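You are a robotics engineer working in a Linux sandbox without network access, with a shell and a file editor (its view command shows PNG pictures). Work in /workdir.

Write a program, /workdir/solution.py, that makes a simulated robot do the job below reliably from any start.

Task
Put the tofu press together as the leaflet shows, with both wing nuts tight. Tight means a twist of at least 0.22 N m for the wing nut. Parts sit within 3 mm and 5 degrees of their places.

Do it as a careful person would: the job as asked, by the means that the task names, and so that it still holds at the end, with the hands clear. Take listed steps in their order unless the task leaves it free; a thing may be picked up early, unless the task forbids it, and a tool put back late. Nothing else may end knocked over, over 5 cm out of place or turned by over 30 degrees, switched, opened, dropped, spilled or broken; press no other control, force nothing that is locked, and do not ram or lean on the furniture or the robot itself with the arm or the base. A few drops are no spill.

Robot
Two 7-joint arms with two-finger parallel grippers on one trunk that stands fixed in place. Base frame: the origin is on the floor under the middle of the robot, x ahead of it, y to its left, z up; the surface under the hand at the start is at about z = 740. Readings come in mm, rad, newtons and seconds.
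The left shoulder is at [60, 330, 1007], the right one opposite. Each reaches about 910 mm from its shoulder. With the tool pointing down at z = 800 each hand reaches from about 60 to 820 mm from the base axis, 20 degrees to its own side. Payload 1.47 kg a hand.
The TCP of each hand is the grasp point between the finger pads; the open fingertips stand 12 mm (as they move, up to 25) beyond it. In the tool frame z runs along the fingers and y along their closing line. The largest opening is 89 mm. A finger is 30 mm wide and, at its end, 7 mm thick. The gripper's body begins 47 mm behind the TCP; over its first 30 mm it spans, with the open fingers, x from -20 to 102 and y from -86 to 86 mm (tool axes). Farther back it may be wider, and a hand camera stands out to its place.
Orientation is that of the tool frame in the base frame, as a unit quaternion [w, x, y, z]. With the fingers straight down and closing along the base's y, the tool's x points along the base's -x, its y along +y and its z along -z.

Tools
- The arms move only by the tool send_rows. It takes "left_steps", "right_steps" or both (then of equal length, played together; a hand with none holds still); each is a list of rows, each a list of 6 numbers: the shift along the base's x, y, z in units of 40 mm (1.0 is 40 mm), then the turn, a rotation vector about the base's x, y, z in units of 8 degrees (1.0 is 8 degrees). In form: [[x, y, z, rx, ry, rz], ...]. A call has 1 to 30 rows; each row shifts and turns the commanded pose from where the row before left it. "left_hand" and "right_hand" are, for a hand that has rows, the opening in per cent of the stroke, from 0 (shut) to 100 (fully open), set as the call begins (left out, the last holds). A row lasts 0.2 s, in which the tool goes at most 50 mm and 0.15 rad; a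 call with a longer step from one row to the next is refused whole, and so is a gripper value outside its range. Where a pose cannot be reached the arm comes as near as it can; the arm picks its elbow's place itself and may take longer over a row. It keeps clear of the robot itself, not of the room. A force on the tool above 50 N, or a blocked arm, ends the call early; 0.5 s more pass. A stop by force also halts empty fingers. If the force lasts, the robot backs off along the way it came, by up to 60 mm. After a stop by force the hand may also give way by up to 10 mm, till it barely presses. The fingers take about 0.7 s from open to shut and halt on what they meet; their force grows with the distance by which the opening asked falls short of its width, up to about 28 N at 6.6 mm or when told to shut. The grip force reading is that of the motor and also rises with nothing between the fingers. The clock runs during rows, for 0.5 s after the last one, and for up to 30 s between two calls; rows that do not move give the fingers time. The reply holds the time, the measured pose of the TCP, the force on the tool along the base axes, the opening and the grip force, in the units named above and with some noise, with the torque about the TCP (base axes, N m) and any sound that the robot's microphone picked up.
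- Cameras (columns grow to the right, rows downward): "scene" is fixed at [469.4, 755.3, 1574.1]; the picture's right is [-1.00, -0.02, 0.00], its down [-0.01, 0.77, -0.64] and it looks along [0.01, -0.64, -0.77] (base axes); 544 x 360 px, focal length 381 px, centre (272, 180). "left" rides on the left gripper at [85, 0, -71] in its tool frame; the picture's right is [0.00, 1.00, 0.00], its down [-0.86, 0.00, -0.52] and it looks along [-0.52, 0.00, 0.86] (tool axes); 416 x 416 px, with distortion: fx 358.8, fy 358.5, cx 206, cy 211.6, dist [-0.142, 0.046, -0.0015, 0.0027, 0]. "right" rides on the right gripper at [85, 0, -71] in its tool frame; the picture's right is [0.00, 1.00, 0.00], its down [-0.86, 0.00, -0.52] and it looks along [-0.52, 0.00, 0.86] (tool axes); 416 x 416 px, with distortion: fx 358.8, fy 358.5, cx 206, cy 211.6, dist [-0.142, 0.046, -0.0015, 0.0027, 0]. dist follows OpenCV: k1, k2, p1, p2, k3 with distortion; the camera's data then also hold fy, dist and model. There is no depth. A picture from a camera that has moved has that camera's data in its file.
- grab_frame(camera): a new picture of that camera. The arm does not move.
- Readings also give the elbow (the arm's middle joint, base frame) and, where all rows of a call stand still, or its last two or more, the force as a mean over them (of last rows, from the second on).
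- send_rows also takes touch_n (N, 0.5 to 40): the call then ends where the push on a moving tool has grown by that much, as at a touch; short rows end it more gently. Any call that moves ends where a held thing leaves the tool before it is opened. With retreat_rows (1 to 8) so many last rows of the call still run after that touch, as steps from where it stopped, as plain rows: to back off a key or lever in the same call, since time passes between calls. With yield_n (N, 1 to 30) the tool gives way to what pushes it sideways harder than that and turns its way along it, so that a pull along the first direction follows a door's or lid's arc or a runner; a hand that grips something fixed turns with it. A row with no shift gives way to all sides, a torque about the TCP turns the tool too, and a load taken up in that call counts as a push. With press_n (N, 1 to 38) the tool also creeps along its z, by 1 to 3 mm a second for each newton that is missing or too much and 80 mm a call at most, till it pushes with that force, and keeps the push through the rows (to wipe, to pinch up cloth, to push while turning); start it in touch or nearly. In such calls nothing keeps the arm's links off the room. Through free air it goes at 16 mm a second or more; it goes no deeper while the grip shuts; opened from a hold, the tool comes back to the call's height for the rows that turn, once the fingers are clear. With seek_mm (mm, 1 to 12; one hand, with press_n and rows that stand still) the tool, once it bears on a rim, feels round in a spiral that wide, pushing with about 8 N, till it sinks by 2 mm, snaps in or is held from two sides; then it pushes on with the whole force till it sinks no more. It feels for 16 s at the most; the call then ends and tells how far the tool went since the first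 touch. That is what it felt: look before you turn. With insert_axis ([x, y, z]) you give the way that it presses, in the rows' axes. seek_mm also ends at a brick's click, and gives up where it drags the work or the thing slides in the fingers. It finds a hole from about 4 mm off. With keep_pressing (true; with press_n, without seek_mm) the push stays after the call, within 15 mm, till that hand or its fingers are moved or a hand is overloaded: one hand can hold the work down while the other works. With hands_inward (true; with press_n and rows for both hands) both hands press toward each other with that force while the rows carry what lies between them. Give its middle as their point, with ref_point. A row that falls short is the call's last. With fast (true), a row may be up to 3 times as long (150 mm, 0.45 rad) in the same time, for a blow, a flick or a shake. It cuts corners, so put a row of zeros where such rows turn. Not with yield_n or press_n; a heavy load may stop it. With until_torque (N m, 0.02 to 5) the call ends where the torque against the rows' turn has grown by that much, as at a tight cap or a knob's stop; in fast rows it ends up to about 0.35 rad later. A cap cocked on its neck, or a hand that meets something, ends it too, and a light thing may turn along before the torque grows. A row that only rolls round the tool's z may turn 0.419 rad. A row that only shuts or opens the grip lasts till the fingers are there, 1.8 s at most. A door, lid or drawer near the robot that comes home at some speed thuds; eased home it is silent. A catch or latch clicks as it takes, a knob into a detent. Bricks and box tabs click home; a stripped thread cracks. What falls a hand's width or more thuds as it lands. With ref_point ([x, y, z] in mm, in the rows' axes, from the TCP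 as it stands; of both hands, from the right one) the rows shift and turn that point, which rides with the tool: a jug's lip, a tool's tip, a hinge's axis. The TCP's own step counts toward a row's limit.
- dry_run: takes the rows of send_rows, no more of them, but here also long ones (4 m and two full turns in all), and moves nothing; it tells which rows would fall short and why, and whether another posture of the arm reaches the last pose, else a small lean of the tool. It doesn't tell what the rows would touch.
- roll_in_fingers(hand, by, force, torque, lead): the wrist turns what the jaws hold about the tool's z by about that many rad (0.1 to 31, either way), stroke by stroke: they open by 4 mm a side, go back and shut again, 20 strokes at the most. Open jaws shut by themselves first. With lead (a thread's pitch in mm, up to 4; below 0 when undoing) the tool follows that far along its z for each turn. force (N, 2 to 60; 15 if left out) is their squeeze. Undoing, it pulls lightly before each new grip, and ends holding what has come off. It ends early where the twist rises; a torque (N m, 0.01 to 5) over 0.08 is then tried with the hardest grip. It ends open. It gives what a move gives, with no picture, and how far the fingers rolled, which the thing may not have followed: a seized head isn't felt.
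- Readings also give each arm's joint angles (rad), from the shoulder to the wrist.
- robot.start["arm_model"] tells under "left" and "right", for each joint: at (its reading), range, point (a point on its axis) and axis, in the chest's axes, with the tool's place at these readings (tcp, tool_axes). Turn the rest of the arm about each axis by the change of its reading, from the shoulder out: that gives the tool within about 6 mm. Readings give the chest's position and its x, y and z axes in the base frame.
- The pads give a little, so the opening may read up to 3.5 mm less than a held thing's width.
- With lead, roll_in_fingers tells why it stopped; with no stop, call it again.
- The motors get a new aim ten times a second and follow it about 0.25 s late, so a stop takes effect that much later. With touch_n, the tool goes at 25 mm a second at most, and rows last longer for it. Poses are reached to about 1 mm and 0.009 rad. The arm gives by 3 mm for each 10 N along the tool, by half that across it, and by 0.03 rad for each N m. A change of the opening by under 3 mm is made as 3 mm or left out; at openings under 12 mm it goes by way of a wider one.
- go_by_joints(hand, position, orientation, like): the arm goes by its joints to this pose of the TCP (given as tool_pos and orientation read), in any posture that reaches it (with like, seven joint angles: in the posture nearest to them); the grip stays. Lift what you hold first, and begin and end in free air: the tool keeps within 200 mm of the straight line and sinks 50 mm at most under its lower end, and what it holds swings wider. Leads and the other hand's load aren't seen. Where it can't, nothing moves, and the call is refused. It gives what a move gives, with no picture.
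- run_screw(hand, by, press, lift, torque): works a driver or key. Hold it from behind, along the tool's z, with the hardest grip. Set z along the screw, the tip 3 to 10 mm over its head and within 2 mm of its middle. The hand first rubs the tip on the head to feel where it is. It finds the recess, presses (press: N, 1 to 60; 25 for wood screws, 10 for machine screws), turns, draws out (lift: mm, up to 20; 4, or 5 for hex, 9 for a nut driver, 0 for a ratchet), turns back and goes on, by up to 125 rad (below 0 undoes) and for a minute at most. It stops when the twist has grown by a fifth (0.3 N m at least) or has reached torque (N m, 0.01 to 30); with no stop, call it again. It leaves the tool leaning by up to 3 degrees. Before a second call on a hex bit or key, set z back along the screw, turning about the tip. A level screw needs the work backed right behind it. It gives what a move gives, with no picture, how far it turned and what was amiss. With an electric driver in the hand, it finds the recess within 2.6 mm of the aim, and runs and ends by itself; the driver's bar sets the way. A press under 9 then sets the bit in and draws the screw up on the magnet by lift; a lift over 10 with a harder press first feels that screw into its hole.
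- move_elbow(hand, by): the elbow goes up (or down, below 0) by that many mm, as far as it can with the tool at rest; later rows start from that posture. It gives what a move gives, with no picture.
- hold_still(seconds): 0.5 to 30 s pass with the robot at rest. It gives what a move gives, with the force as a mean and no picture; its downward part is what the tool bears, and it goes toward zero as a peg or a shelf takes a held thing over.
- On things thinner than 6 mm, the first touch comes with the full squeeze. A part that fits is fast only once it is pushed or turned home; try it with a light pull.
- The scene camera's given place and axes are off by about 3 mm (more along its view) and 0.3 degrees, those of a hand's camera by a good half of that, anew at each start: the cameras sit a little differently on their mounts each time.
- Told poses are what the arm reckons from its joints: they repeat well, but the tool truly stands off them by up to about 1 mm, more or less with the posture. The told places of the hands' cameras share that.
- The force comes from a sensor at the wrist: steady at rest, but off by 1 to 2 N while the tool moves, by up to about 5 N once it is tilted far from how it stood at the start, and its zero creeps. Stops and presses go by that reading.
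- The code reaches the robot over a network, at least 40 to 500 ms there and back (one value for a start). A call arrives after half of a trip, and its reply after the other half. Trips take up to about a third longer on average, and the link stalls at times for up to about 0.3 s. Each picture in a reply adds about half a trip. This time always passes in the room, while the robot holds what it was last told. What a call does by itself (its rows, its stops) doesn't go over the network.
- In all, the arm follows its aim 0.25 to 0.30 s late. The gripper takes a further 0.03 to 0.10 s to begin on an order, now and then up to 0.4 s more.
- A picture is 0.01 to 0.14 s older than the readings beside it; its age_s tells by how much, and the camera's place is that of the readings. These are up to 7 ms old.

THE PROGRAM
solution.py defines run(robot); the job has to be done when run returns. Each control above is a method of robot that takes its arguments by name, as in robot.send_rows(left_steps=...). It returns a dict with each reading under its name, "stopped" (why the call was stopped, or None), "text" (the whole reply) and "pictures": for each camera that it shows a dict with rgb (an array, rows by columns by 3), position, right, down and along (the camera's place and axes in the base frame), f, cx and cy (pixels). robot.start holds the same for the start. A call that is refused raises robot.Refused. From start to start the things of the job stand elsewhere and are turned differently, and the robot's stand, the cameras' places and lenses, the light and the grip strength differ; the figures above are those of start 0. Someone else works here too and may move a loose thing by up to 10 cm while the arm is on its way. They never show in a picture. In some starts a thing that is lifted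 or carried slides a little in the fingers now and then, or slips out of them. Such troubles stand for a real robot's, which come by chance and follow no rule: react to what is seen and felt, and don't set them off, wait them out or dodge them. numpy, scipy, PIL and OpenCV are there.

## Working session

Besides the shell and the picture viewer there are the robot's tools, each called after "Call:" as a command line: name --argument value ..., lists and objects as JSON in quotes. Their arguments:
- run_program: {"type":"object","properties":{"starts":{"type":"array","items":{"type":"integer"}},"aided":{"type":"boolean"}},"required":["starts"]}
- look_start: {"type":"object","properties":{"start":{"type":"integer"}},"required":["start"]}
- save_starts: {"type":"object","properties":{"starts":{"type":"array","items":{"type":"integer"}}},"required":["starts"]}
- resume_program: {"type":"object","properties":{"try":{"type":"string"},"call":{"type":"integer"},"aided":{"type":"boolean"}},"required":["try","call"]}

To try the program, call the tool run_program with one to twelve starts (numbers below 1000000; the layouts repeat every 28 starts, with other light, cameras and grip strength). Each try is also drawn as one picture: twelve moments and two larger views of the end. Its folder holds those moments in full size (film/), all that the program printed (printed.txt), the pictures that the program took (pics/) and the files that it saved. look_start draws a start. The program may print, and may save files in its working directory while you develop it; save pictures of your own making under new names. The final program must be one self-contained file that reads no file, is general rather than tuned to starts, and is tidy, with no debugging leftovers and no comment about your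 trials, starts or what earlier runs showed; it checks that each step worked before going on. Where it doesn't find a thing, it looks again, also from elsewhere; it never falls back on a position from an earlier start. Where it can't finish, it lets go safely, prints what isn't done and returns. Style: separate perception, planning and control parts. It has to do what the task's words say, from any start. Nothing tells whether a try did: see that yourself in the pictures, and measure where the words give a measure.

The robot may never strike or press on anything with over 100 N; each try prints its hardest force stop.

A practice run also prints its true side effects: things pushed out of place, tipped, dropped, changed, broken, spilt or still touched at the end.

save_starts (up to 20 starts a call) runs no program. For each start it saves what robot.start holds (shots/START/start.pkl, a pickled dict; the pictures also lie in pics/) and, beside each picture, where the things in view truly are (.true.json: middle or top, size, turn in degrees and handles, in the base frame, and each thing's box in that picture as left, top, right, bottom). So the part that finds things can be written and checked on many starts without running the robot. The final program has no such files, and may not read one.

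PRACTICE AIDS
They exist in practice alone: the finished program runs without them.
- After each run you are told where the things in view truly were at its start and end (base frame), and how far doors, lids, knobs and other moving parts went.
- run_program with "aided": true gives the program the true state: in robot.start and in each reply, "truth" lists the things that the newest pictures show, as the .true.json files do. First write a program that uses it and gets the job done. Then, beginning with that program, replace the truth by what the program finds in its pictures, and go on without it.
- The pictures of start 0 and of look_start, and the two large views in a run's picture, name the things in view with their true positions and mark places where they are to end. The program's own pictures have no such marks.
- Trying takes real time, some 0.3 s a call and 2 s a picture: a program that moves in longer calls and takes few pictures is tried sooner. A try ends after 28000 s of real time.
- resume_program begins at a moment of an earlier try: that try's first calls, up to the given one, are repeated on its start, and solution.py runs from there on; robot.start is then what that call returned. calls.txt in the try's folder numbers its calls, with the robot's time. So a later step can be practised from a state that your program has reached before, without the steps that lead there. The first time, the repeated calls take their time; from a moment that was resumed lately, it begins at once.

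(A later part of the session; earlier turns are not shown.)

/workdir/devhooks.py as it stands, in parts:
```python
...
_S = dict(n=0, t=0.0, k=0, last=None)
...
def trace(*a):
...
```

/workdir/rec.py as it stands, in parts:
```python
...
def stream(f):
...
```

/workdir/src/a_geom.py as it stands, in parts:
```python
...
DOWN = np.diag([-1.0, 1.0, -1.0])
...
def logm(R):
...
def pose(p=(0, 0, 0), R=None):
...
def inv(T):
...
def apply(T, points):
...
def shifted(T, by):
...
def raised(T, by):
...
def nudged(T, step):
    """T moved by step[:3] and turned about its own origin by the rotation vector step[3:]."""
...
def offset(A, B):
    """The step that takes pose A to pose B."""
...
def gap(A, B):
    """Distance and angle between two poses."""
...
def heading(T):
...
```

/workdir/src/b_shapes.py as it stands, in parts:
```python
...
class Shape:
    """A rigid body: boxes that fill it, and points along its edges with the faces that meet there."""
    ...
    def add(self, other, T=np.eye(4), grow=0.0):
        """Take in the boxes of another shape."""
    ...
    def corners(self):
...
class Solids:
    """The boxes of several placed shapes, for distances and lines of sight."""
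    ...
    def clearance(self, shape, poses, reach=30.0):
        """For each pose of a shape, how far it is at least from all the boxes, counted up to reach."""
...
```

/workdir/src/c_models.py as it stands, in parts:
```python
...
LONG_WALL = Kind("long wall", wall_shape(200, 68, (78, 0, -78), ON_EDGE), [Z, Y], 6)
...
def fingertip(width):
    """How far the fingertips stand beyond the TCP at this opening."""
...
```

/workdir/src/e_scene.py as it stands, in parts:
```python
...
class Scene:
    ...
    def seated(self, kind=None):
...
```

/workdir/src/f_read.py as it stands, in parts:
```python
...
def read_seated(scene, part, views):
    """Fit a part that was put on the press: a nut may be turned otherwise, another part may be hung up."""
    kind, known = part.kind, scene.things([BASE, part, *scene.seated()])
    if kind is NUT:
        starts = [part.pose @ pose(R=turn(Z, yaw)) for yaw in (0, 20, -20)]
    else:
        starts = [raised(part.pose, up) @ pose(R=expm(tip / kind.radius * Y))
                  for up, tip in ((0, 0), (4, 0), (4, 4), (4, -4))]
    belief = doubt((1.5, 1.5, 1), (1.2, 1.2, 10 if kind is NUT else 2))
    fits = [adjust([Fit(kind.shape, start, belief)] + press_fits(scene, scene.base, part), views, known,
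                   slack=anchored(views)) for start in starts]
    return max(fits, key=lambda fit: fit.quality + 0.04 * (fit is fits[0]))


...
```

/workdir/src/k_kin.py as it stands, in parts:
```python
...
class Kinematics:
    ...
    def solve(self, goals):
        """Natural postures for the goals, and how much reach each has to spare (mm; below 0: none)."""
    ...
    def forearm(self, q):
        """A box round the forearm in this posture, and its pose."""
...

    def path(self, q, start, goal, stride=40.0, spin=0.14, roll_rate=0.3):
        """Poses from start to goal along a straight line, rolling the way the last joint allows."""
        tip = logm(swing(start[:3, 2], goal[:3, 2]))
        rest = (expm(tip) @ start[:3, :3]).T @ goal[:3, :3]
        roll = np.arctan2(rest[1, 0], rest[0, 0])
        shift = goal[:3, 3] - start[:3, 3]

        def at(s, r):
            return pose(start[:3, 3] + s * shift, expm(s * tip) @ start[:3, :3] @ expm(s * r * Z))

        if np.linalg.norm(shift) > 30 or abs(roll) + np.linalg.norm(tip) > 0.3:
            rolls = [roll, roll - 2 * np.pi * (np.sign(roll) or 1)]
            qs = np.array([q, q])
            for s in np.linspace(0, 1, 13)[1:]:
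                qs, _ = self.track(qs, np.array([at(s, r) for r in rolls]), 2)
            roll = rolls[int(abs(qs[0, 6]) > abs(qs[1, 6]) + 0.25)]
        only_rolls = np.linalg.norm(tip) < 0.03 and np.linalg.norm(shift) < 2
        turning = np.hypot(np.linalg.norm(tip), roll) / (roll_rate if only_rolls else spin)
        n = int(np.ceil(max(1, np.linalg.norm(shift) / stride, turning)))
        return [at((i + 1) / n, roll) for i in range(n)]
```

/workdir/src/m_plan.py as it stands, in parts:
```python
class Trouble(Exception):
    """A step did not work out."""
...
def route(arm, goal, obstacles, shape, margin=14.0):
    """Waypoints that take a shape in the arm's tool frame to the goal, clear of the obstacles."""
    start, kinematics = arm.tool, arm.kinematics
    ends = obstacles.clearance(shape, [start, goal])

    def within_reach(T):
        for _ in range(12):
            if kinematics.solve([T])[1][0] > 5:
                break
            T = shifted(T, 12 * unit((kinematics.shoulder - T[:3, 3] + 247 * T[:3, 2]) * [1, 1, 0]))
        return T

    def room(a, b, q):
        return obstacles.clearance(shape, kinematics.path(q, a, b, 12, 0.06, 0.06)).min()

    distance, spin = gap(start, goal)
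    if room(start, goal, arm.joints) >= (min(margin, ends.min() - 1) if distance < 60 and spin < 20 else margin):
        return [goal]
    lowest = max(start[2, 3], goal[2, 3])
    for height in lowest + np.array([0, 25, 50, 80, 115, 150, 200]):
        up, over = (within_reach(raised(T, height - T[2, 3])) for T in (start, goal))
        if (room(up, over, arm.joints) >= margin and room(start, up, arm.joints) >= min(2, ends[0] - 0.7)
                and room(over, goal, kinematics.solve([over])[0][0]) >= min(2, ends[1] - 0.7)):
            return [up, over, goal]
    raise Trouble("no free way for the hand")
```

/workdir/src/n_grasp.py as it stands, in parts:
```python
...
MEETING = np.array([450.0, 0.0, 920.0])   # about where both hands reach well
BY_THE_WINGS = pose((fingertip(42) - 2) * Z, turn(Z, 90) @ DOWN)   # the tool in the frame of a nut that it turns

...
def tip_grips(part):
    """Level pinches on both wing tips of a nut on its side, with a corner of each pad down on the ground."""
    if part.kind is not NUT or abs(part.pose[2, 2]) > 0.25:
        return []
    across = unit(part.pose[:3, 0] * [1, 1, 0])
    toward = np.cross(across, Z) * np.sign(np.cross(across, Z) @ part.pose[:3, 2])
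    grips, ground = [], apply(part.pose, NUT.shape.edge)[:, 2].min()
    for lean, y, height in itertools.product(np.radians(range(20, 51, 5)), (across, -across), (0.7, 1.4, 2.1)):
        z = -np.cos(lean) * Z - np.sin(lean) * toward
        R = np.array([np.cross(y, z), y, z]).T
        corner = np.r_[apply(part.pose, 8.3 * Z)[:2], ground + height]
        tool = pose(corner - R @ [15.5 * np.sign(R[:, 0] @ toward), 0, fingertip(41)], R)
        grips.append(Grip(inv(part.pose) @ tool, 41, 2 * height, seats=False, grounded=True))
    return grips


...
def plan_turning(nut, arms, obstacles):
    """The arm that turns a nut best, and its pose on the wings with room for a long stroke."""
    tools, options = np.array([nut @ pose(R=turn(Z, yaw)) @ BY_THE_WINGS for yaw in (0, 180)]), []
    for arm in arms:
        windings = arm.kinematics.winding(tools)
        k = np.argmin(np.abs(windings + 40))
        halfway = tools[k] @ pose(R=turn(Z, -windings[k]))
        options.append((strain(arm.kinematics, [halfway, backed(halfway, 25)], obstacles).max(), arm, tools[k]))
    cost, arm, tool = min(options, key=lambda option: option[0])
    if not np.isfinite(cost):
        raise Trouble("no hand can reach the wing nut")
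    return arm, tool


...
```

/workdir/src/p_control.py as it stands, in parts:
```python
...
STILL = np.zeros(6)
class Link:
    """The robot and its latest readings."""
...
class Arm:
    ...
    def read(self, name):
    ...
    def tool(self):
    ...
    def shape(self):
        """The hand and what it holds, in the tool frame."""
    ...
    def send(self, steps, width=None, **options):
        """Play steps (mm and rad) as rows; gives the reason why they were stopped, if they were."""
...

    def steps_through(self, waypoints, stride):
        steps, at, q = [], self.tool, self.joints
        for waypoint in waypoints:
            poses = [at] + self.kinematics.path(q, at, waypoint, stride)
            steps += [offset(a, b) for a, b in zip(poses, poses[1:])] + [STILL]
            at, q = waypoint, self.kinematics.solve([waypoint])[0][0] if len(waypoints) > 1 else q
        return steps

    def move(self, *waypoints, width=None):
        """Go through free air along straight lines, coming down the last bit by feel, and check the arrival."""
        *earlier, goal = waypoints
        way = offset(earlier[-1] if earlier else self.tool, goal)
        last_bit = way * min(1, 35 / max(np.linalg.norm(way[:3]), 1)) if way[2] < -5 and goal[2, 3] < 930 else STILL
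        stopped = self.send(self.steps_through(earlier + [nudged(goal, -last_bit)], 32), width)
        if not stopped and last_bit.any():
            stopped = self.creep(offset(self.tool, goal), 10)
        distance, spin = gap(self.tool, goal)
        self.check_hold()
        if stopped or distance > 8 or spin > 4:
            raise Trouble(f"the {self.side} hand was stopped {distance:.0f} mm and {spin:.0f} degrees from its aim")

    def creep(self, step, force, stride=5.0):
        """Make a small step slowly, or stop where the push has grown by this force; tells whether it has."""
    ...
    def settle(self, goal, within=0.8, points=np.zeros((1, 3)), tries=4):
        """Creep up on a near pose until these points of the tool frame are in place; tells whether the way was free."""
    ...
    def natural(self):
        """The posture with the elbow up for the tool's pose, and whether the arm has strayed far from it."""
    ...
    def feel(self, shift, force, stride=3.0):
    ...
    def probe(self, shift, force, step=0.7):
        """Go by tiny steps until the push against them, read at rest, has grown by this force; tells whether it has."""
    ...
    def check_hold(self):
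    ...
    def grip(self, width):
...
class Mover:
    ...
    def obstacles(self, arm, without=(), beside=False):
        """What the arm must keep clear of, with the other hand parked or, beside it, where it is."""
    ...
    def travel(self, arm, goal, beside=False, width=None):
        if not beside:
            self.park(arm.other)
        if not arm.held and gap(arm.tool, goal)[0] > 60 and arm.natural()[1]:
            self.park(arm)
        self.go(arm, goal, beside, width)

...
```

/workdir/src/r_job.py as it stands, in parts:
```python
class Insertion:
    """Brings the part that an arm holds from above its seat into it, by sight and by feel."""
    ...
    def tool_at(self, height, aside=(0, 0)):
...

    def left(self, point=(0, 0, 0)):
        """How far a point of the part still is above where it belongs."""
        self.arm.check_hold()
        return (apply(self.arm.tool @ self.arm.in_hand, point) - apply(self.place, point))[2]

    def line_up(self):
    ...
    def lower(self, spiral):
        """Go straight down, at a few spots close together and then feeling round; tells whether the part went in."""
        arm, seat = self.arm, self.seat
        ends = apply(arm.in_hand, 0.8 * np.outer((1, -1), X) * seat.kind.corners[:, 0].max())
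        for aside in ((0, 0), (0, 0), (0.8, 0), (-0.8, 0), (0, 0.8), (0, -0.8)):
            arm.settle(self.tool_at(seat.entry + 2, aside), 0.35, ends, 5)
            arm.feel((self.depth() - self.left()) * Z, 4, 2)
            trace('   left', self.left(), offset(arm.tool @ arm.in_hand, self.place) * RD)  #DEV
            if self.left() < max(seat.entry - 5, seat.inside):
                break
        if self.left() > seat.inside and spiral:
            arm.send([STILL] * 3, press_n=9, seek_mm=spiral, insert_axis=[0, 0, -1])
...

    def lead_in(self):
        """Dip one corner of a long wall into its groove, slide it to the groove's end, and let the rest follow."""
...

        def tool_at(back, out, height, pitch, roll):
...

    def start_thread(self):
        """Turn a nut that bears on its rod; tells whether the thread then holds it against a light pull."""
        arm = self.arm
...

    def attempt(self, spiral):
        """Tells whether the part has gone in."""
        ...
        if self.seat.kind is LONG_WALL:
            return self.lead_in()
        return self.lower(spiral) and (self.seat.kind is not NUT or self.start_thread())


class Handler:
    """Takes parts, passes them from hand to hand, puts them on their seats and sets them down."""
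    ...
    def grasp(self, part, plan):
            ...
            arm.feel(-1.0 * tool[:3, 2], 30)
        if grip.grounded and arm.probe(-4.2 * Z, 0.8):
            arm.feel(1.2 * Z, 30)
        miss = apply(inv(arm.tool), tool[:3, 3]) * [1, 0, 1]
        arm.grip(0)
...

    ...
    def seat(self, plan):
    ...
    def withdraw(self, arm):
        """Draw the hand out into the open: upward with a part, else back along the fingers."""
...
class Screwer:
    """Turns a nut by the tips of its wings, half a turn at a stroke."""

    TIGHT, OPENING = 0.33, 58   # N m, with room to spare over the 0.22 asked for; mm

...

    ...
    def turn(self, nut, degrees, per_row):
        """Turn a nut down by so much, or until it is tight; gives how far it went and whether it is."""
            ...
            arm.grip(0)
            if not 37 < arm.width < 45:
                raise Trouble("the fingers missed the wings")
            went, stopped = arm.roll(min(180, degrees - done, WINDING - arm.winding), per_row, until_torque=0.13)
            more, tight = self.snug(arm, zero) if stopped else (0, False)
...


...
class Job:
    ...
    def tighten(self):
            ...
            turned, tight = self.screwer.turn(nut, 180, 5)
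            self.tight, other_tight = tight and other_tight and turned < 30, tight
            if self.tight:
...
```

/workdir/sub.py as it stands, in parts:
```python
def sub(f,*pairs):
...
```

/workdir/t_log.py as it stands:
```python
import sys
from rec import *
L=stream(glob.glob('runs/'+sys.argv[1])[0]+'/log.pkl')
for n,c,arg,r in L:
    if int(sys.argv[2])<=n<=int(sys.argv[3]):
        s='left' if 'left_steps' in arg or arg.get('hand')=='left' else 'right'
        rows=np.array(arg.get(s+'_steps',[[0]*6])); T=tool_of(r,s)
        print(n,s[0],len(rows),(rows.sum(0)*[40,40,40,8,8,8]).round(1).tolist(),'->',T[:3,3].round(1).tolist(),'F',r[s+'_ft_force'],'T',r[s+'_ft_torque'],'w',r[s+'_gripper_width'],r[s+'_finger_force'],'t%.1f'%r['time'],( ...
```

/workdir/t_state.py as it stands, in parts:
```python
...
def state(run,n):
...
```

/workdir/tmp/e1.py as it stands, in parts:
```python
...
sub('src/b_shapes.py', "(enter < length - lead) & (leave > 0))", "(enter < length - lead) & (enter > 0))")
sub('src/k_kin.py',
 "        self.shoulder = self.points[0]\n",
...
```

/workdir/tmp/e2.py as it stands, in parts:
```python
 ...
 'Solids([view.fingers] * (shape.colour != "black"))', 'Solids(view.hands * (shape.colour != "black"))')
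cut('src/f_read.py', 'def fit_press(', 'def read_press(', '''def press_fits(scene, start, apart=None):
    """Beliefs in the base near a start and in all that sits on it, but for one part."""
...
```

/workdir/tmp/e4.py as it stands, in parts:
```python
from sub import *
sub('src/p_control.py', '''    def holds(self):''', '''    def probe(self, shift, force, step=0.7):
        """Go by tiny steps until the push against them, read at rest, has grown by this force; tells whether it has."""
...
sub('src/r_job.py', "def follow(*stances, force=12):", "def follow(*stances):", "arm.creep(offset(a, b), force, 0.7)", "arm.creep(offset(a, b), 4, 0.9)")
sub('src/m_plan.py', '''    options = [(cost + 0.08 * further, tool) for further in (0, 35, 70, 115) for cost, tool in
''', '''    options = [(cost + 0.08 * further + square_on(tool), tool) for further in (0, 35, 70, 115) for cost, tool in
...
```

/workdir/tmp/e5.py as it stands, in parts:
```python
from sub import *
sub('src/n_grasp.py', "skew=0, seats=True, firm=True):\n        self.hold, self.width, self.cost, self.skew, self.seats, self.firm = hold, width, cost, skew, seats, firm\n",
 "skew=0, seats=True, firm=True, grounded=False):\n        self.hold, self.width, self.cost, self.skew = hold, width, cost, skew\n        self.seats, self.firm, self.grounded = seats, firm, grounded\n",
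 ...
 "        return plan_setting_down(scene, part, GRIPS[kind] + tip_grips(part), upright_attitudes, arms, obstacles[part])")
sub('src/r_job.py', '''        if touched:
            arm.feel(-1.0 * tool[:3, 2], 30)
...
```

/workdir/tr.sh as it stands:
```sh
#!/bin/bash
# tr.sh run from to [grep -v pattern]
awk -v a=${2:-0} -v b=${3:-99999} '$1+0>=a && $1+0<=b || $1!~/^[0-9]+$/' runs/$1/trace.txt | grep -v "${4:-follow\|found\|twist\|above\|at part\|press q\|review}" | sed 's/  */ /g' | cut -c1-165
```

```bash
cd /workdir && cat src/c_models.py src/e_scene.py
```

```text
TABLE_Z = 740.0                 # a first guess; the level is measured from the press base
MAT_HALF, MAT_THICKNESS = (420.0, 160.0), 14.0
BASE_THICKNESS, LEAFLET_HEIGHT = 22.0, 320.0
BASE_TOP = MAT_THICKNESS + BASE_THICKNESS
ROD_X, ROD_TOP = 125.0, 117.0   # from the middle of the base's top face
THREAD_PITCH = 1.25
STROKE = 89.0
HALF_TURN = [np.eye(3), turn(Z, 180)]
ON_EDGE = pose(R=turn(X, 90))


class Kind:
    """A sort of part: its shape, the turns that leave it alike, and the ways it may lie."""

    def __init__(self, name, shape, ups, step, symmetry=HALF_TURN, is_round=False, perches=(0,)):
        self.name, self.shape, self.ups, self.step = name, shape, unit(ups), step
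        self.symmetry, self.is_round, self.perches = symmetry, is_round, perches
        self.corners = shape.corners().reshape(-1, 3)
        self.radius = np.linalg.norm(self.corners, axis=1).max()
        self.small = self.radius < 30
        self.skin = shape.skin(min(9.0, self.radius / 3.5))

    def attitudes(self, askew=False):
        """Rotations that cover the ways in which such a part may lie: by itself or, askew, on other things."""
        count, found = int(np.clip(self.radius * 0.7, 18, 90)) // 2 * 2, []
        rolled = [turn(axis, a) @ Z for axis in (X, Y)[:1 + (self.radius < 60)] for a in range(0, 181, 18)]
        for up in rolled if askew and not self.small else self.ups:
            alike = any(np.allclose(S @ up, up) for S in self.symmetry[1:])
            yaws = np.arange(count // 2 if alike else count) * 360 / count
            found += [turn(Z, a) @ swing(up, Z) for a in (yaws[:1] if alike and self.is_round else yaws)]
        return np.array(found)

    def nearest(self, T, like):
        """The pose that looks the same as T and is turned most like the other."""
        R = max((T[:3, :3] @ S for S in self.symmetry), key=lambda R: np.trace(R.T @ like[:3, :3]))
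        if self.is_round:
            axis = R[:, 2] * np.sign(R[:, 2] @ like[:3, 2] + 1e-9)
            R = swing(like[:3, 2], axis) @ like[:3, :3]
        return pose(T[:3, 3], R)


def leaning(*tilts, count=4):
    """Directions that lean from z by these angles, all round half of the compass."""
    return [turn(Z, 180 * i / count) @ turn(Y, t) @ Z for t in tilts for i in range(count)]


def slab(shape, a, b, low, high):
    return shape.box([-a, -b, low], [a, b, high]).prism(rectangle(a, b), low, high)


def wall_shape(length, height, notches, frame):
    a, h, floor = length / 2, height / 2, height / 2 - 27.3
    shape = Shape("light").box([-a, -h, -5], [a, floor, 5], frame)
    outline, end = [(-a, -h), (a, -h), (a, h)], a
    for x in notches:
        side = [(6.9, h), (5.55, h - 2.6), (5.55, floor)]
        outline += [(x + u, v) for u, v in side] + [(x - u, v) for u, v in side[::-1]]
        shape.box([x + 6, floor, -5], [end, h, 5], frame)
        end = x - 6
    return shape.box([-a, floor, -5], [end, h, 5], frame).prism(outline + [(-a, h)], -5, 5, frame)


def base_shape():
    shape = Shape("dark", 5).box([-150, -70, -BASE_THICKNESS], [150, 70, 0]).prism(rectangle(149.9, 69.9), -19, 0)
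    for k in (-1, 1):
        shape.opening(rectangle(100.7, 5.6, (0, 35 * k)), 0)
        shape.box([k * ROD_X - 3.6, -3.6, 0], [k * ROD_X + 3.6, 3.6, ROD_TOP])
        shape.box([k * ROD_X - 7, -7, 0], [k * ROD_X + 7, 7, 6])
    return shape


def plate_shape():
    shape = slab(Shape("white", 4), 83, 29, -4, 4)
    return shape.bore(3.5, (39, 0), -4, 4).bore(3.5, (-39, 0), -4, 4)


def lid_shape():
    shape = slab(Shape("light", 2.5), 33, 29, -37, -25).box([-17.5, -10, -25], [17.5, 10, 37])
    return shape.prism(rectangle(17.5, 9.8), -25, 36.6, knob=True)


def bar_shape():
    shape = slab(Shape("dark", 4), 144.9, 14.9, -9, 9)
    return shape.bore(4.75, (ROD_X, 0), -9, 9).bore(4.75, (-ROD_X, 0), -9, 9)


def washer_shape():
    return Shape("white", 2).rod(12.4, -4, 4).prism(circle(12.35, n=32), -3.85, 3.85).bore(4.8, (0, 0), -3.85, 3.85)


def nut_shape():
    shape = Shape("brass", 1.5).rod(7.5, -11, -0.2, n=4).prism(circle(7.6), -11, -0.2).bore(4.6, (0, 0), -11, -0.2)
    wing = [(7, -8.8), (19, -3), (21, 7), (20.3, 9.6), (18, 11), (13.5, 11), (11.5, 9.8), (7, 1)]
    for R in HALF_TURN:
        frame = pose(R=R) @ ON_EDGE
        shape.prism(wing, -1.75, 1.75, frame)
        shape.box([6, -4, -1.75], [19, 1, 1.75], frame).box([12, 0, -1.75], [20, 10.3, 1.75], frame)
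    return shape


EITHER_FACE = HALF_TURN + [turn(X, 180), turn(Y, 180)]
BASE = Kind("press base", base_shape(), [Z], 12)
PLATE = Kind("drain plate", plate_shape(), [Z], 7, EITHER_FACE, perches=(7, 0))
LONG_WALL = Kind("long wall", wall_shape(200, 68, (78, 0, -78), ON_EDGE), [Z, Y], 6)
SHORT_WALL = Kind("short wall", wall_shape(114, 52, (35, -35), inv(ON_EDGE)), [Z, Y], 5)
LID = Kind("pressing lid", lid_shape(), [Z, *leaning(19), turn(X, 73) @ Z, turn(Y, 76) @ Z], 7)
BAR = Kind("press bar", bar_shape(), [Z, Y, turn(X, 25) @ Z, turn(X, 60) @ Z], 7, EITHER_FACE)
WASHER = Kind("nylon washer", washer_shape(), [Z, *leaning(30, 55, 90, count=1)], 3, EITHER_FACE, is_round=True)
NUT = Kind("wing nut", nut_shape(), [Z, -Z, *leaning(30, 150), *leaning(60, 90, 120, count=6)], 3)
MAT = slab(Shape("mat", 12), *MAT_HALF, -MAT_THICKNESS, 0)
TABLE = Shape().box([-1500, -1500, -60], [1500, 1500, 0])


def rack_shape(kind):
    """The blocks or rails that hold a part of this kind at first, in the part's frame."""
    x, y, low, high = {PLATE: (60, 39, -11, -4), LONG_WALL: (70, 14, -34, -23), SHORT_WALL: (49, 14, -26, -15)}[kind]
    shape = Shape()
    for k in (-1, 1):
        for near, far in [(-y, y)] if kind is PLATE else [(5.5, y), (-y, -5.5)]:
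            shape.box([k * x - 7, near, low], [k * x + 7, far, high])
    return shape


def fingertip(width):
    """How far the fingertips stand beyond the TCP at this opening."""
    return np.sqrt(55 ** 2 - (width / 2 - 9) ** 2) - 30


def finger_shape(width):
    shape, w, tip = Shape(), width / 2, fingertip(width)
    for k in (-1, 1):
        shape.box([-15.5, k * w, tip - 40], [15.5, k * (w + 7), tip])
        shape.box([-9, k * (w + 7), tip - 45], [9, k * (w + 14), tip - 9])
        shape.box([-14, k * (0.8 * w + 3), tip - 72], [14, k * (w + 18), tip - 40])
        shape.box([-8, k * (w + 18), tip - 80], [8, k * (w + 34), tip - 47])
        shape.box([-8, k * (w + 34), tip - 88], [8, k * (0.8 * w + 53), tip - 59])
    return shape


def pad_outline(width):
    """The edges of the open fingers that their camera sees against the room."""
    shape, w, tip = Shape("black", 1.5), width / 2, fingertip(width)
    for k in (-1, 1):
        shape.line(np.array([11, k * w, tip - 1]), np.array([-10, k * w, tip - 1]), -k * Y, Z)
        shape.line(np.array([-14.5, k * w, tip - 6]), np.array([-14.5, k * w, tip - 26]), -k * Y, -X)
        for _ in range(4):
            shape.line(np.array([14.3, k * (w + 2.5), tip]), np.array([14.3, k * (w + 5.5), tip]), X, Z)
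    return shape


def body_shape():
    shape = Shape().box([-22, -52, -75], [29, 52, -45]).box([-33, -52, -125], [36, 52, -75])
    shape.box([-39, -48, -185], [39, 48, -125]).box([-50, -50, -290], [50, 50, -185])
    shape.box([-57, -18, -119], [-33, 18, -81])
    return shape.box([74, -15, -98], [113, 15, -64]).box([36, -6, -126], [74, 6, -92])


def hand_shape(width):
    """The whole hand, its body with a margin."""
    return finger_shape(width).add(body_shape(), grow=2.0)


class Seat:
    """Where a part belongs on the base, how far above that it meets its guides, and how far above it is safely in."""

    def __init__(self, kind, at, entry, inside, yaw=0):
        self.kind, self.pose, self.entry, self.inside = kind, pose(at, turn(Z, yaw)), entry, inside


SEATS = [Seat(PLATE, (0, 0, 4), 6.5, 2.2),
         *[Seat(LONG_WALL, (0, y, 26), 16, 2.2) for y in (35, -35)],
         *[Seat(SHORT_WALL, (x, 0, 34), 24.7, 3, 90) for x in (78, 0, -78)],
         *[Seat(LID, (x, 0, 45), 52, 4) for x in (39, -39)],
         Seat(BAR, (0, 0, 91), 35, 4),
         *[Seat(WASHER, (x, 0, 104), 17, 11) for x in (ROD_X, -ROD_X)],
         *[Seat(NUT, (x, 0, 119), 9, 8.3) for x in (ROD_X, -ROD_X)]]


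class Part:
    """One part of the kit: loose at a pose, or on its seat at a pose relative to the base."""

    def __init__(self, kind, T):
        self.kind, self.pose = kind, T
        self.seat = self.on_base = None
        self.held = self.inspected = self.run_down = False
        self.failed = []

    def blame(self, arm, grip):
        """What it costs to take this part much as in an attempt that failed."""
        return sum(15 * (np.linalg.norm(offset(hold, grip.hold) * [1, 1, 1, 30, 30, 30]) < 12) + 2 * (side is arm)
                   for side, hold in self.failed)


class Scene:
    """What is known of the table and of everything on it."""

    def __init__(self):
        self.table_z, self.base, self.mat = TABLE_Z, None, None
        self.parts, self.racks, self.walls = [], [], []
        self.unexplored = [(Shape().box([150, -900, 0], [1200, 900, 165]).box([680, -900, 0], [1200, 900, 270]),
                            pose([0, 0, TABLE_Z]))]

    def loose(self, kind):
        return [p for p in self.parts if p.kind is kind and not p.seat]

    def missing(self, kind):
        return sum(seat.kind is kind for seat in SEATS) - sum(part.kind is kind for part in self.parts)

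    def seated(self, kind=None):
        return [p for p in self.parts if p.seat and kind in (None, p.kind)]

    def free_seats(self, kind):
        return [seat for seat in SEATS if seat.kind is kind and all(p.seat is not seat for p in self.parts)]

    def settle(self, part, seat, T):
        """Note that a part seen at T is on its seat; a nut keeps its height on the rod and its turn."""
        part.seat, part.on_base, found = seat, seat.pose, inv(self.base) @ T
        if part.kind is NUT:
            part.on_base = pose([*seat.pose[:2, 3], found[2, 3]], turn(Z, heading(found)))
        self.move_base(self.base)

    def move_base(self, T):
        self.base = T
        for part in self.seated():
            part.pose = T @ part.on_base

    def things(self, without=()):
        """The placed shapes of the kit and its racks."""
        base = [(BASE.shape, self.base)] if self.base is not None and BASE not in without else []
        return base + self.racks + [(p.kind.shape, p.pose) for p in self.parts if not (p.held or p in without)]

    def has_room(self, kind, T):
        """Whether a part at T would keep out of the known things."""
        return (Solids(self.things() + self.walls).distance(apply(T, 0.8 * kind.skin)) < 0).mean() < 0.1

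    def floor(self):
        return [(TABLE, pose([0, 0, self.table_z]))] + ([(MAT, self.mat)] if self.mat is not None else [])

    def obstacles(self, without=(), more=()):
        return Solids(self.things(without) + self.floor() + self.walls + self.unexplored + list(more))

    def ground(self, with_press=True):
        """A function that gives the height of what a loose part could lie on."""
        if self.mat is None:
            return lambda spots: np.full(spots.shape[:-1], self.table_z + MAT_THICKNESS)
        heights = np.full((1300, 1800), self.table_z, np.float32)
        press = [(Shape().box([-150, -70, -1], [150, 70, 0]), self.base)]
        press += [(p.kind.shape, p.pose) for p in self.seated()]
        boxes = [c for shape, T in [(MAT, self.mat)] + press * with_press for c in apply(T, shape.corners())]
        for corners in sorted(boxes, key=lambda c: c[:, 2].max()):
            hull = cv2.convexHull((8 * (corners[:, 1::-1] + [900, 0])).astype(np.int32))
            cv2.fillConvexPoly(heights, hull, float(np.sort(corners[:, 2])[4:].mean()), cv2.LINE_8, 3)

        def height(spots):
            cell = np.clip(spots + [0.5, 900.5], 0, [1299, 1799]).astype(int)
            return heights[cell[..., 0], cell[..., 1]]

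        return height
```

```bash
cd /workdir && cat > tmp/d1.py <<'E'
from t_state import *
sc,m=state('017_start18',57)
L=stream('runs/017_start18/log.pkl')
m.link.readings=[r for n,c,a,r in L if n<=57][-1]
for a in m.arms: print(a.side,a.tool[:3,3],a.joints,a.width,a.parked, heading(a.tool))
arm=m.arms[1]
obs=m.obstacles(arm,beside=True)
print('ends',obs.clearance(arm.shape(),[arm.tool,arm.home]))
o=arm.other
for name,it in (('hand',(Shape().add(o.shape(),grow=15),o.tool)),('forearm',o.kinematics.forearm(o.joints))):
    print(name,Solids([it]).clearance(arm.shape(),[arm.tool,arm.home]+[raised(arm.tool,h) for h in (25,50,100,200)]))
for h in (0,25,50,80,115,150,200):
    up=raised(arm.tool,max(arm.tool[2,3],arm.home[2,3])+h-arm.tool[2,3]); over=raised(arm.home,up[2,3]-arm.home[2,3])
    print(h,[obs.clearance(arm.shape(),arm.kinematics.path(arm.joints,a,b,12,.06,.06)).min().round(1) for a,b in ((arm.tool,up),(up,over),(over,arm.home))])
E
PYTHONPATH=$PYTHONPATH:/workdir python tmp/d1.py; python t_log.py 017_start18 40 58 | cut -c1-150; cat src/b_shapes.py | sed -n 60,140p
```

```text
left [550.1 -50.7 844.1] [ 0.1  0.8  0.7  1.5 -0.5  1.1 -0.6] 68.1 False -90.48624229358315
right [379.8  10.3 890.4] [-0.7 -0.4  1.7  2.4 -0.6  0.7 -1.3] 88.8 False 160.12948777921955
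ends [30. 30.]
hand [30. 30. 30. 30. 30. 30.]
forearm [ 30.   30.   30.   30.   21.5 -29.6]
0 [np.float64(9.8), np.float64(5.8), np.float64(30.0)]
25 [np.float64(-2.6), np.float64(-8.0), np.float64(30.0)]
50 [np.float64(-11.2), np.float64(-20.9), np.float64(30.0)]
80 [np.float64(-29.8), np.float64(-23.2), np.float64(30.0)]
115 [np.float64(-30.4), np.float64(-11.6), np.float64(30.0)]
150 [np.float64(-30.9), np.float64(10.5), np.float64(30.0)]
200 [np.float64(-27.4), np.float64(30.0), np.float64(30.0)]
40 l 9 [0.1, -0.6, -35.4, -0.1, 0.3, -0.1] -> [550.3, -50.6, 849.7] F [0.1, 0.0, -0.6] T [0.0, 0.02, 0.0] w 58.1 27.9 t125.5  {'touch_n': 10}
41 r 27 [-55.6, 468.0, -115.9, -80.9, -24.6, 183.6] -> [386.3, -23.1, 897.9] F [0.1, -0.1, 0.0] T [-0.03, 0.05, 0.01] w 88.8 0.0 t132.0  {'right_hand'
42 r 8 [-5.7, 33.5, -7.0, 3.8, -1.7, -10.4] -> [379.8, 10.4, 890.4] F [0.0, 0.1, 0.0] T [-0.05, 0.03, 0.0] w 88.8 0.0 t134.4  {'touch_n': 10}
45 l 9 [-0.7, 0.3, -36.8, -0.2, -0.2, -0.2] -> [549.5, -50.6, 812.8] F [0.3, 0.1, -0.6] T [-0.03, 0.05, 0.0] w 58.1 28.0 t137.8  {'touch_n': 6}
48 l 3 [-0.1, 0.4, -5.8, -0.1, -0.2, -0.3] -> [549.4, -50.7, 807.3] F [0.3, -0.1, -0.6] T [0.01, 0.05, 0.0] w 58.1 27.9 t140.1  {'touch_n': 6}
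49 l 2 [0.0, 0.3, -0.2, -0.2, 0.2, 0.2] -> [549.4, -50.7, 807.1] F [0.2, 0.1, -0.5] T [-0.01, 0.03, -0.01] w 58.1 28.3 t141.3  {'touch_n': 6}
50 l 2 [0.0, 0.3, -0.1, 0.3, 0.0, 0.1] -> [549.6, -49.7, 807.0] F [0.3, 0.1, -0.5] T [-0.02, 0.04, 0.0] w 58.1 27.8 t142.4  {'touch_n': 6}
51 l 2 [-0.1, -0.3, 0.0, -0.1, -0.0, -0.2] -> [549.5, -49.7, 807.0] F [0.4, 0.1, -0.7] T [-0.02, 0.06, 0.0] w 58.1 28.3 t143.7  {'touch_n': 6}
52 l 2 [-0.0, -0.3, 0.0, -0.1, -0.0, -0.2] -> [549.5, -49.6, 806.8] F [0.5, 0.1, -0.8] T [-0.01, 0.08, 0.0] w 58.1 27.4 t144.8  {'touch_n': 6}
53 l 7 [0.0, 0.0, -11.3, 0.0, 0.0, 0.0] -> [550.0, -50.8, 798.7] F [-0.1, 0.0, 0.2] T [-0.01, 0.02, 0.01] w 58.1 27.6 t146.9 row 7 (left hand): the fo
54 l 3 [0.0, 0.0, 0.0, 0.0, 0.0, 0.0] -> [550.1, -50.8, 798.8] F [0.2, -0.3, 0.5] T [0.04, 0.03, 0.0] w 68.1 0.1 t148.5  {'left_hand': 76.516853932584
55 l 11 [0.0, 0.1, 45.0, 0.0, 0.0, 0.0] -> [550.1, -50.7, 844.1] F [0.3, 0.1, 0.1] T [-0.01, 0.04, 0.0] w 68.1 0.1 t151.5  {'touch_n': 12}
58 l 3 [0.0, 0.0, 0.0, 0.0, 0.0, 0.0] -> [550.1, -50.6, 844.1] F [0.3, 0.0, 0.1] T [-0.01, 0.05, 0.0] w 68.1 0.1 t155.2  {}
        """Take in the boxes of another shape."""
        self.frames = np.append(self.frames, T @ other.frames, 0)
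        self.halves = np.append(self.halves, other.halves + grow, 0)
        return self

    def corners(self):
        signs = np.array(list(itertools.product((-1, 1), repeat=3)))
        return np.array([apply(F, signs * h) for F, h in zip(self.frames, self.halves)])

    def skin(self, spacing):
        """Points all over the boxes."""
        points = []
        for F, h in zip(self.frames, self.halves):
            grid = np.stack(np.meshgrid(*[np.linspace(-e, e, int(2 * e / spacing) + 2) for e in h]), -1).reshape(-1, 3)
            points.append(apply(F, grid[(np.abs(grid) > h - 1e-6).any(1)]))
        points = np.vstack(points)
        return points[Solids([(self, np.eye(4))]).distance(points) > -0.5]


class Solids:
    """The boxes of several placed shapes, for distances and lines of sight."""

    def __init__(self, placed):
        placed = list(placed)
        frames = np.concatenate([T @ s.frames for s, T in placed] + [np.zeros((0, 4, 4))])
        self.halves = np.concatenate([s.halves for s, _ in placed] + [np.zeros((0, 3))])
        self.R, self.p = frames[:, :3, :3], frames[:, :3, 3]

    def distance(self, points, reach=60.0):
        """Signed distance of each point from the nearest box, counted up to reach."""
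        flat = points.reshape(-1, 3)
        best = np.full(len(flat), reach)
        spans = (np.abs(self.R) @ self.halves[..., None])[..., 0] + reach
        near = ((self.p + spans > flat.min(0)) & (self.p - spans < flat.max(0))).all(1)
        for R, p, h in zip(self.R[near], self.p[near], self.halves[near]):
            out = np.abs(R.T @ flat.T - (p @ R)[:, None]) - h[:, None]
            best = np.minimum(best, np.sqrt((np.maximum(out, 0) ** 2).sum(0)) + np.minimum(out.max(0), 0))
        return best.reshape(points.shape[:-1])

    def clearance(self, shape, poses, reach=30.0):
        """For each pose of a shape, how far it is at least from all the boxes, counted up to reach."""
        F = np.asarray(poses)[:, None] @ shape.frames
        centres, radii = F[..., :3, 3], np.linalg.norm(shape.halves, axis=1)
        best = np.full(len(F), reach)
        for B, p, h in zip(self.R, self.p, self.halves):
            outside = np.maximum(np.abs((centres - p) @ B) - h, 0)
            i, j = np.nonzero((outside ** 2).sum(2) < (radii + reach) ** 2)
            if len(i):
                own, d = F[i, j, :3, :3].transpose(0, 2, 1) @ B, (centres[i, j] - p) @ B
                crossed = np.cross(own[:, :, None], np.eye(3)).reshape(-1, 9, 3)
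                axes = np.concatenate([own, np.broadcast_to(np.eye(3), own.shape), unit(crossed + 1e-7)], 1)
                spans = np.abs(axes) @ h + (np.abs(axes @ own.transpose(0, 2, 1)) * shape.halves[j, None]).sum(2)
                np.minimum.at(best, i, (np.abs(axes @ d[..., None])[..., 0] - spans).max(1))
        return best

    def hides(self, points, eye, grow=0.0, lead=0.4):
        """Which points lie behind some box as seen from the eye."""
        if not len(self.p) or not len(points):
            return np.zeros(len(points), bool)
        rays = points - eye
        length = np.linalg.norm(rays, axis=1)
        origin = np.einsum("bij,bi->bj", self.R, eye - self.p)[..., None]
        way = self.R.transpose(0, 2, 1) @ (rays / length[:, None]).T
        scale = 1 / np.where(np.abs(way) < 1e-9, 1e-9, way)
        middle, spread = -origin * scale, (self.halves[..., None] + grow) * np.abs(scale)
        enter, leave = (middle - spread).max(1), (middle + spread).min(1)
        return ((enter < leave) & (enter < length - lead) & (enter > 0)).any(0)


def circle(radius, at=(0, 0), n=20):
    a = np.arange(n) * 2 * np.pi / n
    return at + radius / np.cos(np.pi / n) ** 0.7 * np.c_[np.cos(a), np.sin(a)]


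def rectangle(a, b, at=(0, 0)):
    return at + np.array([[-a, -b], [a, -b], [a, b], [-a, b]], float)
```

```bash
cd /workdir && python t_log.py 017_start22 668 684 | cut -c1-170; ./tr.sh 017_start22 594 714 "stroke\|press q" | grep "confirm\|at part\|inspect"; ls runs/017_start22/k06[6-9]* runs/017_start22/k070*; python t_zoom.py 017_start22 80 $(ls runs/017_start22/k06[67]*confirm.jpg runs/017_start22/k070*confirm.jpg | sed 's/.*k0*\([0-9]*\)_.*/\1/')
```

```text
668 r 7 [0.0, 0.0, 25.0, 0.0, 0.0, 0.0] -> [549.8, -124.3, 943.6] F [0.0, 0.1, 0.1] T [-0.05, -0.03, -0.01] w 57.7 0.0 t1556.8  {'touch_n': 12}
669 r 14 [-109.8, -365.7, 71.4, -0.4, -0.2, 10.6] -> [440.1, -489.7, 1014.9] F [0.1, 0.2, 0.1] T [-0.06, -0.02, -0.01] w 57.7 0.1 t1561.4  {}
670 l 21 [-68.8, -587.5, -183.0, 67.9, 20.3, -135.7] -> [372.0, -98.4, 832.4] F [0.3, -0.7, -0.3] T [0.07, -0.03, 0.06] w 55.0 0.0 t1566.7  {'left_hand': 61.7977528089887
671 l 8 [-4.7, -32.6, -11.2, 2.5, 2.5, -8.0] -> [367.5, -131.0, 821.0] F [0.6, -0.7, -0.2] T [0.08, 0.01, 0.09] w 55.0 0.1 t1569.3  {'touch_n': 10}
673 l 5 [6.8, 9.3, -12.2, 0.0, -0.5, -1.3] -> [373.6, -122.1, 808.7] F [0.4, -1.2, -0.2] T [0.13, -0.02, 0.12] w 55.0 0.1 t1572.0  {'touch_n': 6}
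674 l 2 [0.4, 0.3, 0.1, 0.1, 0.0, -0.1] -> [373.8, -122.0, 808.8] F [0.4, -1.1, -0.1] T [0.11, -0.01, 0.11] w 55.0 0.0 t1573.4  {'touch_n': 6}
675 l 11 [17.7, 20.4, -26.8, 0.0, 0.0, 0.0] -> [392.0, -101.1, 782.3] F [0.6, -1.4, 0.0] T [0.14, 0.01, 0.15] w 55.0 0.0 t1576.5  {'touch_n': 5}
676 l 2 [0.0, 0.0, 0.0, 0.0, 0.0, 0.0] -> [391.9, -101.2, 782.3] F [0.7, -1.4, 0.0] T [0.13, 0.01, 0.15] w 55.0 0.0 t1577.8  {}
677 l 3 [0.0, 0.0, -0.7, 0.0, 0.0, 0.0] -> [391.9, -101.4, 781.4] F [0.7, -1.2, -0.1] T [0.12, 0.02, 0.15] w 55.0 0.0 t1579.4  {}
678 l 3 [0.0, 0.0, -0.7, 0.0, 0.0, 0.0] -> [391.6, -101.3, 780.3] F [0.4, -1.2, 0.1] T [0.12, 0.0, 0.12] w 55.0 0.0 t1580.9  {}
679 l 3 [0.0, 0.0, -0.7, 0.0, 0.0, 0.0] -> [391.5, -101.3, 780.4] F [0.6, -1.2, -0.1] T [0.12, 0.0, 0.13] w 55.0 0.0 t1582.5  {}
680 l 3 [0.0, 0.0, -0.7, 0.0, 0.0, 0.0] -> [391.5, -101.4, 780.1] F [0.3, -0.5, 2.5] T [0.08, -0.06, 0.13] w 55.0 0.0 t1584.0  {}
681 l 2 [0.0, 0.0, 1.2, 0.0, 0.0, 0.0] -> [391.5, -101.4, 780.2] F [0.8, -1.1, 0.6] T [0.1, -0.03, 0.12] w 55.4 0.1 t1585.4  {'touch_n': 30}
682 l 3 [0.0, 0.0, 0.0, 0.0, 0.0, 0.0] -> [391.5, -102.8, 782.2] F [0.1, -2.4, 3.9] T [0.08, -0.06, 0.09] w 13.7 20.9 t1587.5  {'left_hand': 0.0}
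683 l 3 [0.0, 0.0, 0.0, 0.0, 0.0, 0.0] -> [391.5, -102.8, 782.2] F [0.2, -2.4, 3.8] T [0.09, -0.05, 0.1] w 13.7 21.2 t1589.0  {}
684 l 3 [0.0, 0.0, 0.0, 0.0, 0.0, 0.0] -> [391.4, -102.8, 782.2] F [0.4, -0.8, -0.2] T [0.1, -0.02, 0.09] w 23.8 0.1 t1591.1  {'left_hand': 26.629213483146067}
594 inspect wing nut [455.5 -299.9 764.7] ((0 0.79 0.81) (0 0.79 0.81) (0 0.79 0.81) (0 0.79 0.81))
601 inspect wing nut [401.0 -90.1 761.5] ((90 0.77 0.86) (90 0.77 0.86) (90 0.77 0.86) (79 0.47 0.70))
604 confirm [-0.2 0.5 0.1 -0.1 0.1 0.5] q 0.74 p 0.64 n 159
606 at part [0.2 -0.8 1.1 -0.1 -0.6 -0.1] False
672 confirm [0.4 -0.5 -0.2 0.2 -0.1 -1.5] q 0.77 p 0.45 n 196
675 at part [0.0 -0.2 -0.3 0.1 0.0 -0.3] False
695 inspect wing nut [414.9 -92.1 761.0] ((87 0.16 -0.35) (90 0.64 0.56) (90 0.75 0.57) (68 0.35 0.27))
702 confirm [-0.7 1.0 0.5 3.3 0.7 -1.3] q 0.64 p 0.36 n 178
705 at part [-0.2 -0.1 -0.3 -0.3 0.1 0.2] False
runs/017_start22/k0672_confirm.jpg
runs/017_start22/k0695_inspect.jpg
runs/017_start22/k0702_confirm.jpg
```

View /workdir/tmp/m.png

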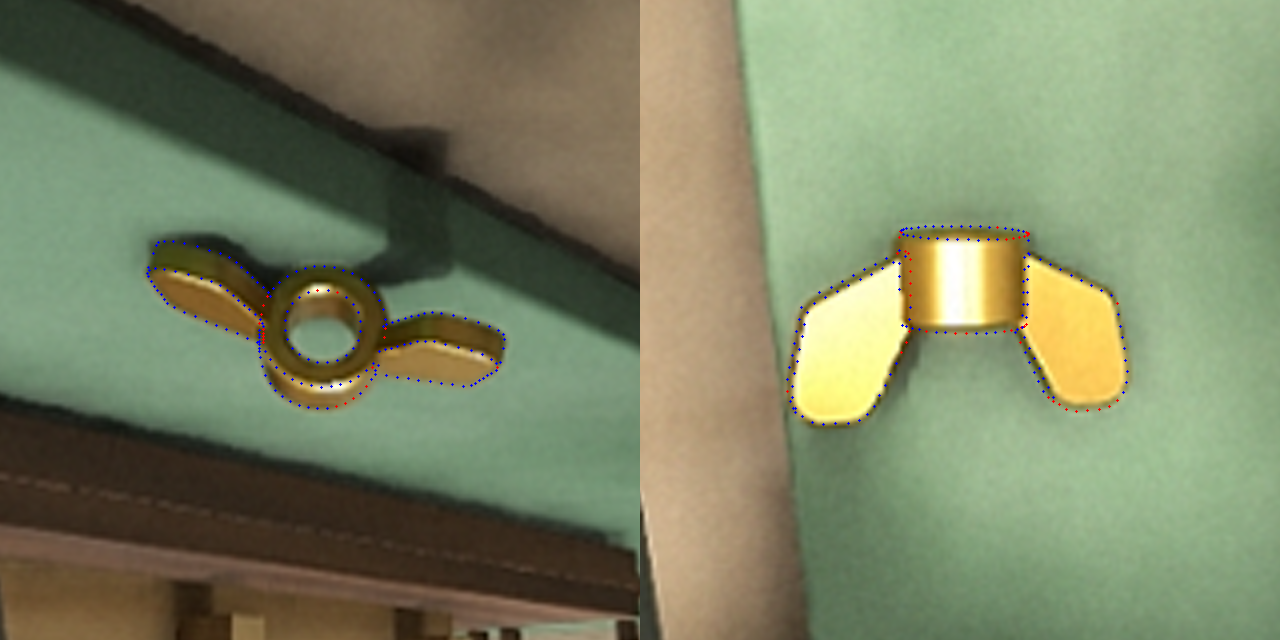

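```bash
cd /workdir && cat sub.py && python - <<'E'
from sub import *
sub('src/p_control.py','''        *earlier, goal = waypoints
        way = offset(earlier[-1] if earlier else self.tool, goal)
        last_bit = way * min(1, 35 / max(np.linalg.norm(way[:3]), 1)) if way[2] < -5 and goal[2, 3] < 930 else STILL
        stopped = self.send(self.steps_through(earlier + [nudged(goal, -last_bit)], 32), width)
        if not stopped and last_bit.any():
            stopped = self.creep(offset(self.tool, goal), 10)
        distance''','''        goal, steps = waypoints[-1], self.steps_through(waypoints)
        to_go = np.cumsum([np.linalg.norm(step[:3]) for step in steps[::-1]])[::-1]
        free = np.sum(to_go > 45) if steps[-2][2] < -1 and goal[2, 3] < 930 else len(steps)
        stopped = self.send(steps[:free], width) or self.send(steps[free:], width, touch_n=10)
        distance''')
sub('src/p_control.py','def steps_through(self, waypoints, stride):','def steps_through(self, waypoints):')
sub('src/p_control.py','self.kinematics.path(q, at, waypoint, stride)','self.kinematics.path(q, at, waypoint)')
sub('src/k_kin.py','stride=40.0, spin=0.14','stride=36.0, spin=0.14')
sub('src/p_control.py','''        if not arm.held and gap(arm.tool, goal)[0] > 60 and arm.natural()[1]:''','''        if gap(arm.tool, goal)[0] > 60 and arm.natural()[1]:''')
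s=open('src/m_plan.py').read()
i=s.index('    lowest = max(start[2, 3], goal[2, 3])')
s=s[:i]+'''    lowest = max(start[2, 3], goal[2, 3])
    for aside, height in itertools.product((0, 0.35, 0.7), lowest + np.array([0, 25, 50, 80, 115, 150, 200])):
        up, over = (within_reach(shifted(T, [0, aside * (arm.home[1, 3] - T[1, 3]), height - T[2, 3]]))
                    for T in (start, goal))
        if (room(start, up, arm.joints) >= min(2, ends[0] - 0.7) and room(up, over, arm.joints) >= margin
                and room(over, goal, kinematics.solve([over])[0][0]) >= min(2, ends[1] - 0.7)):
            return [up, over, goal]
    if margin > 5:
        return route(arm, goal, obstacles, shape, 5)
    raise Trouble("no free way for the hand")
'''
open('src/m_plan.py','w').write(s)

s=open('src/r_job.py').read()
i=s.index('    def lead_in(self):'); j=s.index('    def start_thread(self):')
s=s[:i]+'''    def slide_in(self):
        """Stand a long wall just beside its groove and slide it over: one end dips in, then the other follows."""
        arm, place = self.arm, self.place
        along = place[:3, 0] * np.copysign(1, -inv(arm.in_hand)[0, 3])
        inward = place[:3, 1] * np.sign((self.scene.base[:3, 3] - place[:3, 3]) @ place[:3, 1])

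        def push(shift):
            arm.send([np.r_[shift, 0, 0, 0], STILL, STILL], press_n=5, insert_axis=[0, 0, -1])
            trace('      push', apply(inv(place) @ arm.tool @ arm.in_hand, [0, 0, 0]) @ place[:3, :3].T @ np.array([along, inward, Z]).T, logm((arm.tool @ arm.in_hand @ inv(place))[:3, :3]) @ np.array([along, inward, Z]).T * 57.3, np.array(arm.read('ft_force')) @ np.array([along, inward, Z]).T, np.array(arm.read('ft_torque')) @ np.array([along, inward, Z]).T * 10)  #DEV
            return self.left()

        arm.settle(self.tool_at(self.seat.entry + 2, -1.5 * (along + inward)[:2]), 0.6, self.ends())
        arm.feel((GROOVE_DEPTH - self.left()) * Z, 3, 2)
        top = push(0 * Z)
        if top > GROOVE_DEPTH + 3:
            return False
        if top > GROOVE_DEPTH - 3 and not any(push(0.7 * inward) < top - 1.5 for _ in range(6)):
            return False
        return self.left() < self.seat.inside or any(push(0.8 * along) < self.seat.inside for _ in range(8))

'''+s[j:]
s=s.replace('self.lead_in()','self.slide_in()')
s=s.replace('''        ends = apply(arm.in_hand, 0.8 * np.outer((1, -1), X) * seat.kind.corners[:, 0].max())
''','').replace('0.35, ends, 5)','0.35, self.ends(), 5)')
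s=s.replace('''    def left(self, point=(0, 0, 0)):
        """How far a point of the part still is above where it belongs."""
        self.arm.check_hold()
        return (apply(self.arm.tool @ self.arm.in_hand, point) - apply(self.place, point))[2]
''','''    def left(self):
        """How far the part still is above where it belongs."""
        self.arm.check_hold()
        return (self.arm.tool @ self.arm.in_hand - self.place)[2, 3]

    def ends(self):
        """Points near both ends of the part, in the tool frame."""
        return apply(self.arm.in_hand, 0.8 * np.outer((1, -1), X) * self.seat.kind.corners[:, 0].max())
''')
s=s.replace('"""Turns a nut by the tips of its wings, half a turn at a stroke."""','"""Turns a nut with the pads on its hub and along its wings, half a turn at a stroke."""')
s=s.replace('0.33, 58 ','0.33, 54 ').replace('if not 37 < arm.width < 45:','if not 12 < arm.width < 22:').replace('the fingers missed the wings','the fingers missed the hub of the wing nut').replace('until_torque=0.13','until_torque=0.16').replace('turned < 30','turned < 40')
s=s.replace('''        if grip.grounded and arm.probe(-4.2 * Z, 0.8):
            arm.feel(1.2 * Z, 30)
''','''        if grip.grounded:
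            arm.grip(grip.width + 7)
            if arm.probe(-4.2 * Z, 0.8):
                arm.feel(1.0 * Z, 30)
''')
open('src/r_job.py','w').write(s)
sub('src/c_models.py','THREAD_PITCH = 1.25','THREAD_PITCH, GROOVE_DEPTH = 1.25, 8.0')
sub('src/n_grasp.py','BY_THE_WINGS = pose((fingertip(42) - 2) * Z, turn(Z, 90) @ DOWN)','BY_THE_HUB = pose((fingertip(15.5) - 6) * Z, turn(Z, -8) @ DOWN)')
sub('src/n_grasp.py','@ BY_THE_WINGS for','@ BY_THE_HUB for')
sub('src/n_grasp.py','and its pose on the wings with room','and its pose on the nut with room')
sub('src/n_grasp.py','np.radians(range(20, 51, 5))','np.radians(range(15, 46, 5))')
sub('src/n_grasp.py','''apply(part.pose, 8.3 * Z)[:2]''','''apply(part.pose, (13 - 9.5 * lean) * Z)[:2]''')
sub('src/n_grasp.py','''41, 2 * height, seats=False''','''41, 2 * height + 50 * max(0, lean - 0.45), seats=False''')
sub('src/f_read.py','''for yaw in (0, 20, -20)]
    else:''','''for yaw in (0, 20, -20, 45, -45, 75, -75)]
    else:''')
E
cat >> devhooks.py <<'E'
_call = Link.call
_T = dict(last=time.time(), own=0.0, cpu=time.process_time())
def _timed(self, control, **arguments):
    t0 = time.time(); own, cpu = t0 - _T['last'], time.process_time() - _T['cpu']; sim0 = _S['t']
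    try: return _call(self, control, **arguments)
    finally:
        _T['last'], _T['cpu'] = time.time(), time.process_time()
        with open('times.txt', 'a') as f: print(_S['n'], control, '%.2f %.2f %.2f %.2f' % (own, cpu, _T['last'] - t0, _S['t'] - sim0), file=f)
Link.call = _timed
E
cat > tmp/x_wall.py <<'E'
def _seat(self, plan):
    arm, ins = plan.arm, Insertion(plan, self.mover, self.observer)
    for k in range(4):
        trace('RESULT', ins.attempt(0), self.scene.base[:3, 3], heading(self.scene.base))
        self.withdraw(arm)
    _seat0(self, plan)
    if len(self.scene.seated(LONG_WALL)) == 2: raise SystemExit
_seat0 = Handler.seat
Handler.seat = _seat
_run2 = run
def run(robot):
    try: _run2(robot)
    except SystemExit: pass
E
python resume.py 017_start18 57 tmp/x_wall.py
```

```text
def sub(f,*pairs):
    s=open(f).read()
    for a,b in zip(pairs[::2],pairs[1::2]):
        assert a in s,(f,a); s=s.replace(a,b)
    open(f,'w').write(s)
def cut(f,start,end,new):
    s=open(f).read(); i=s.index(start); j=s.index(end,i+1) if end else len(s)
    open(f,'w').write(s[:i]+new+s[j:])
2603 lines
resume 017_start18 call 57
```

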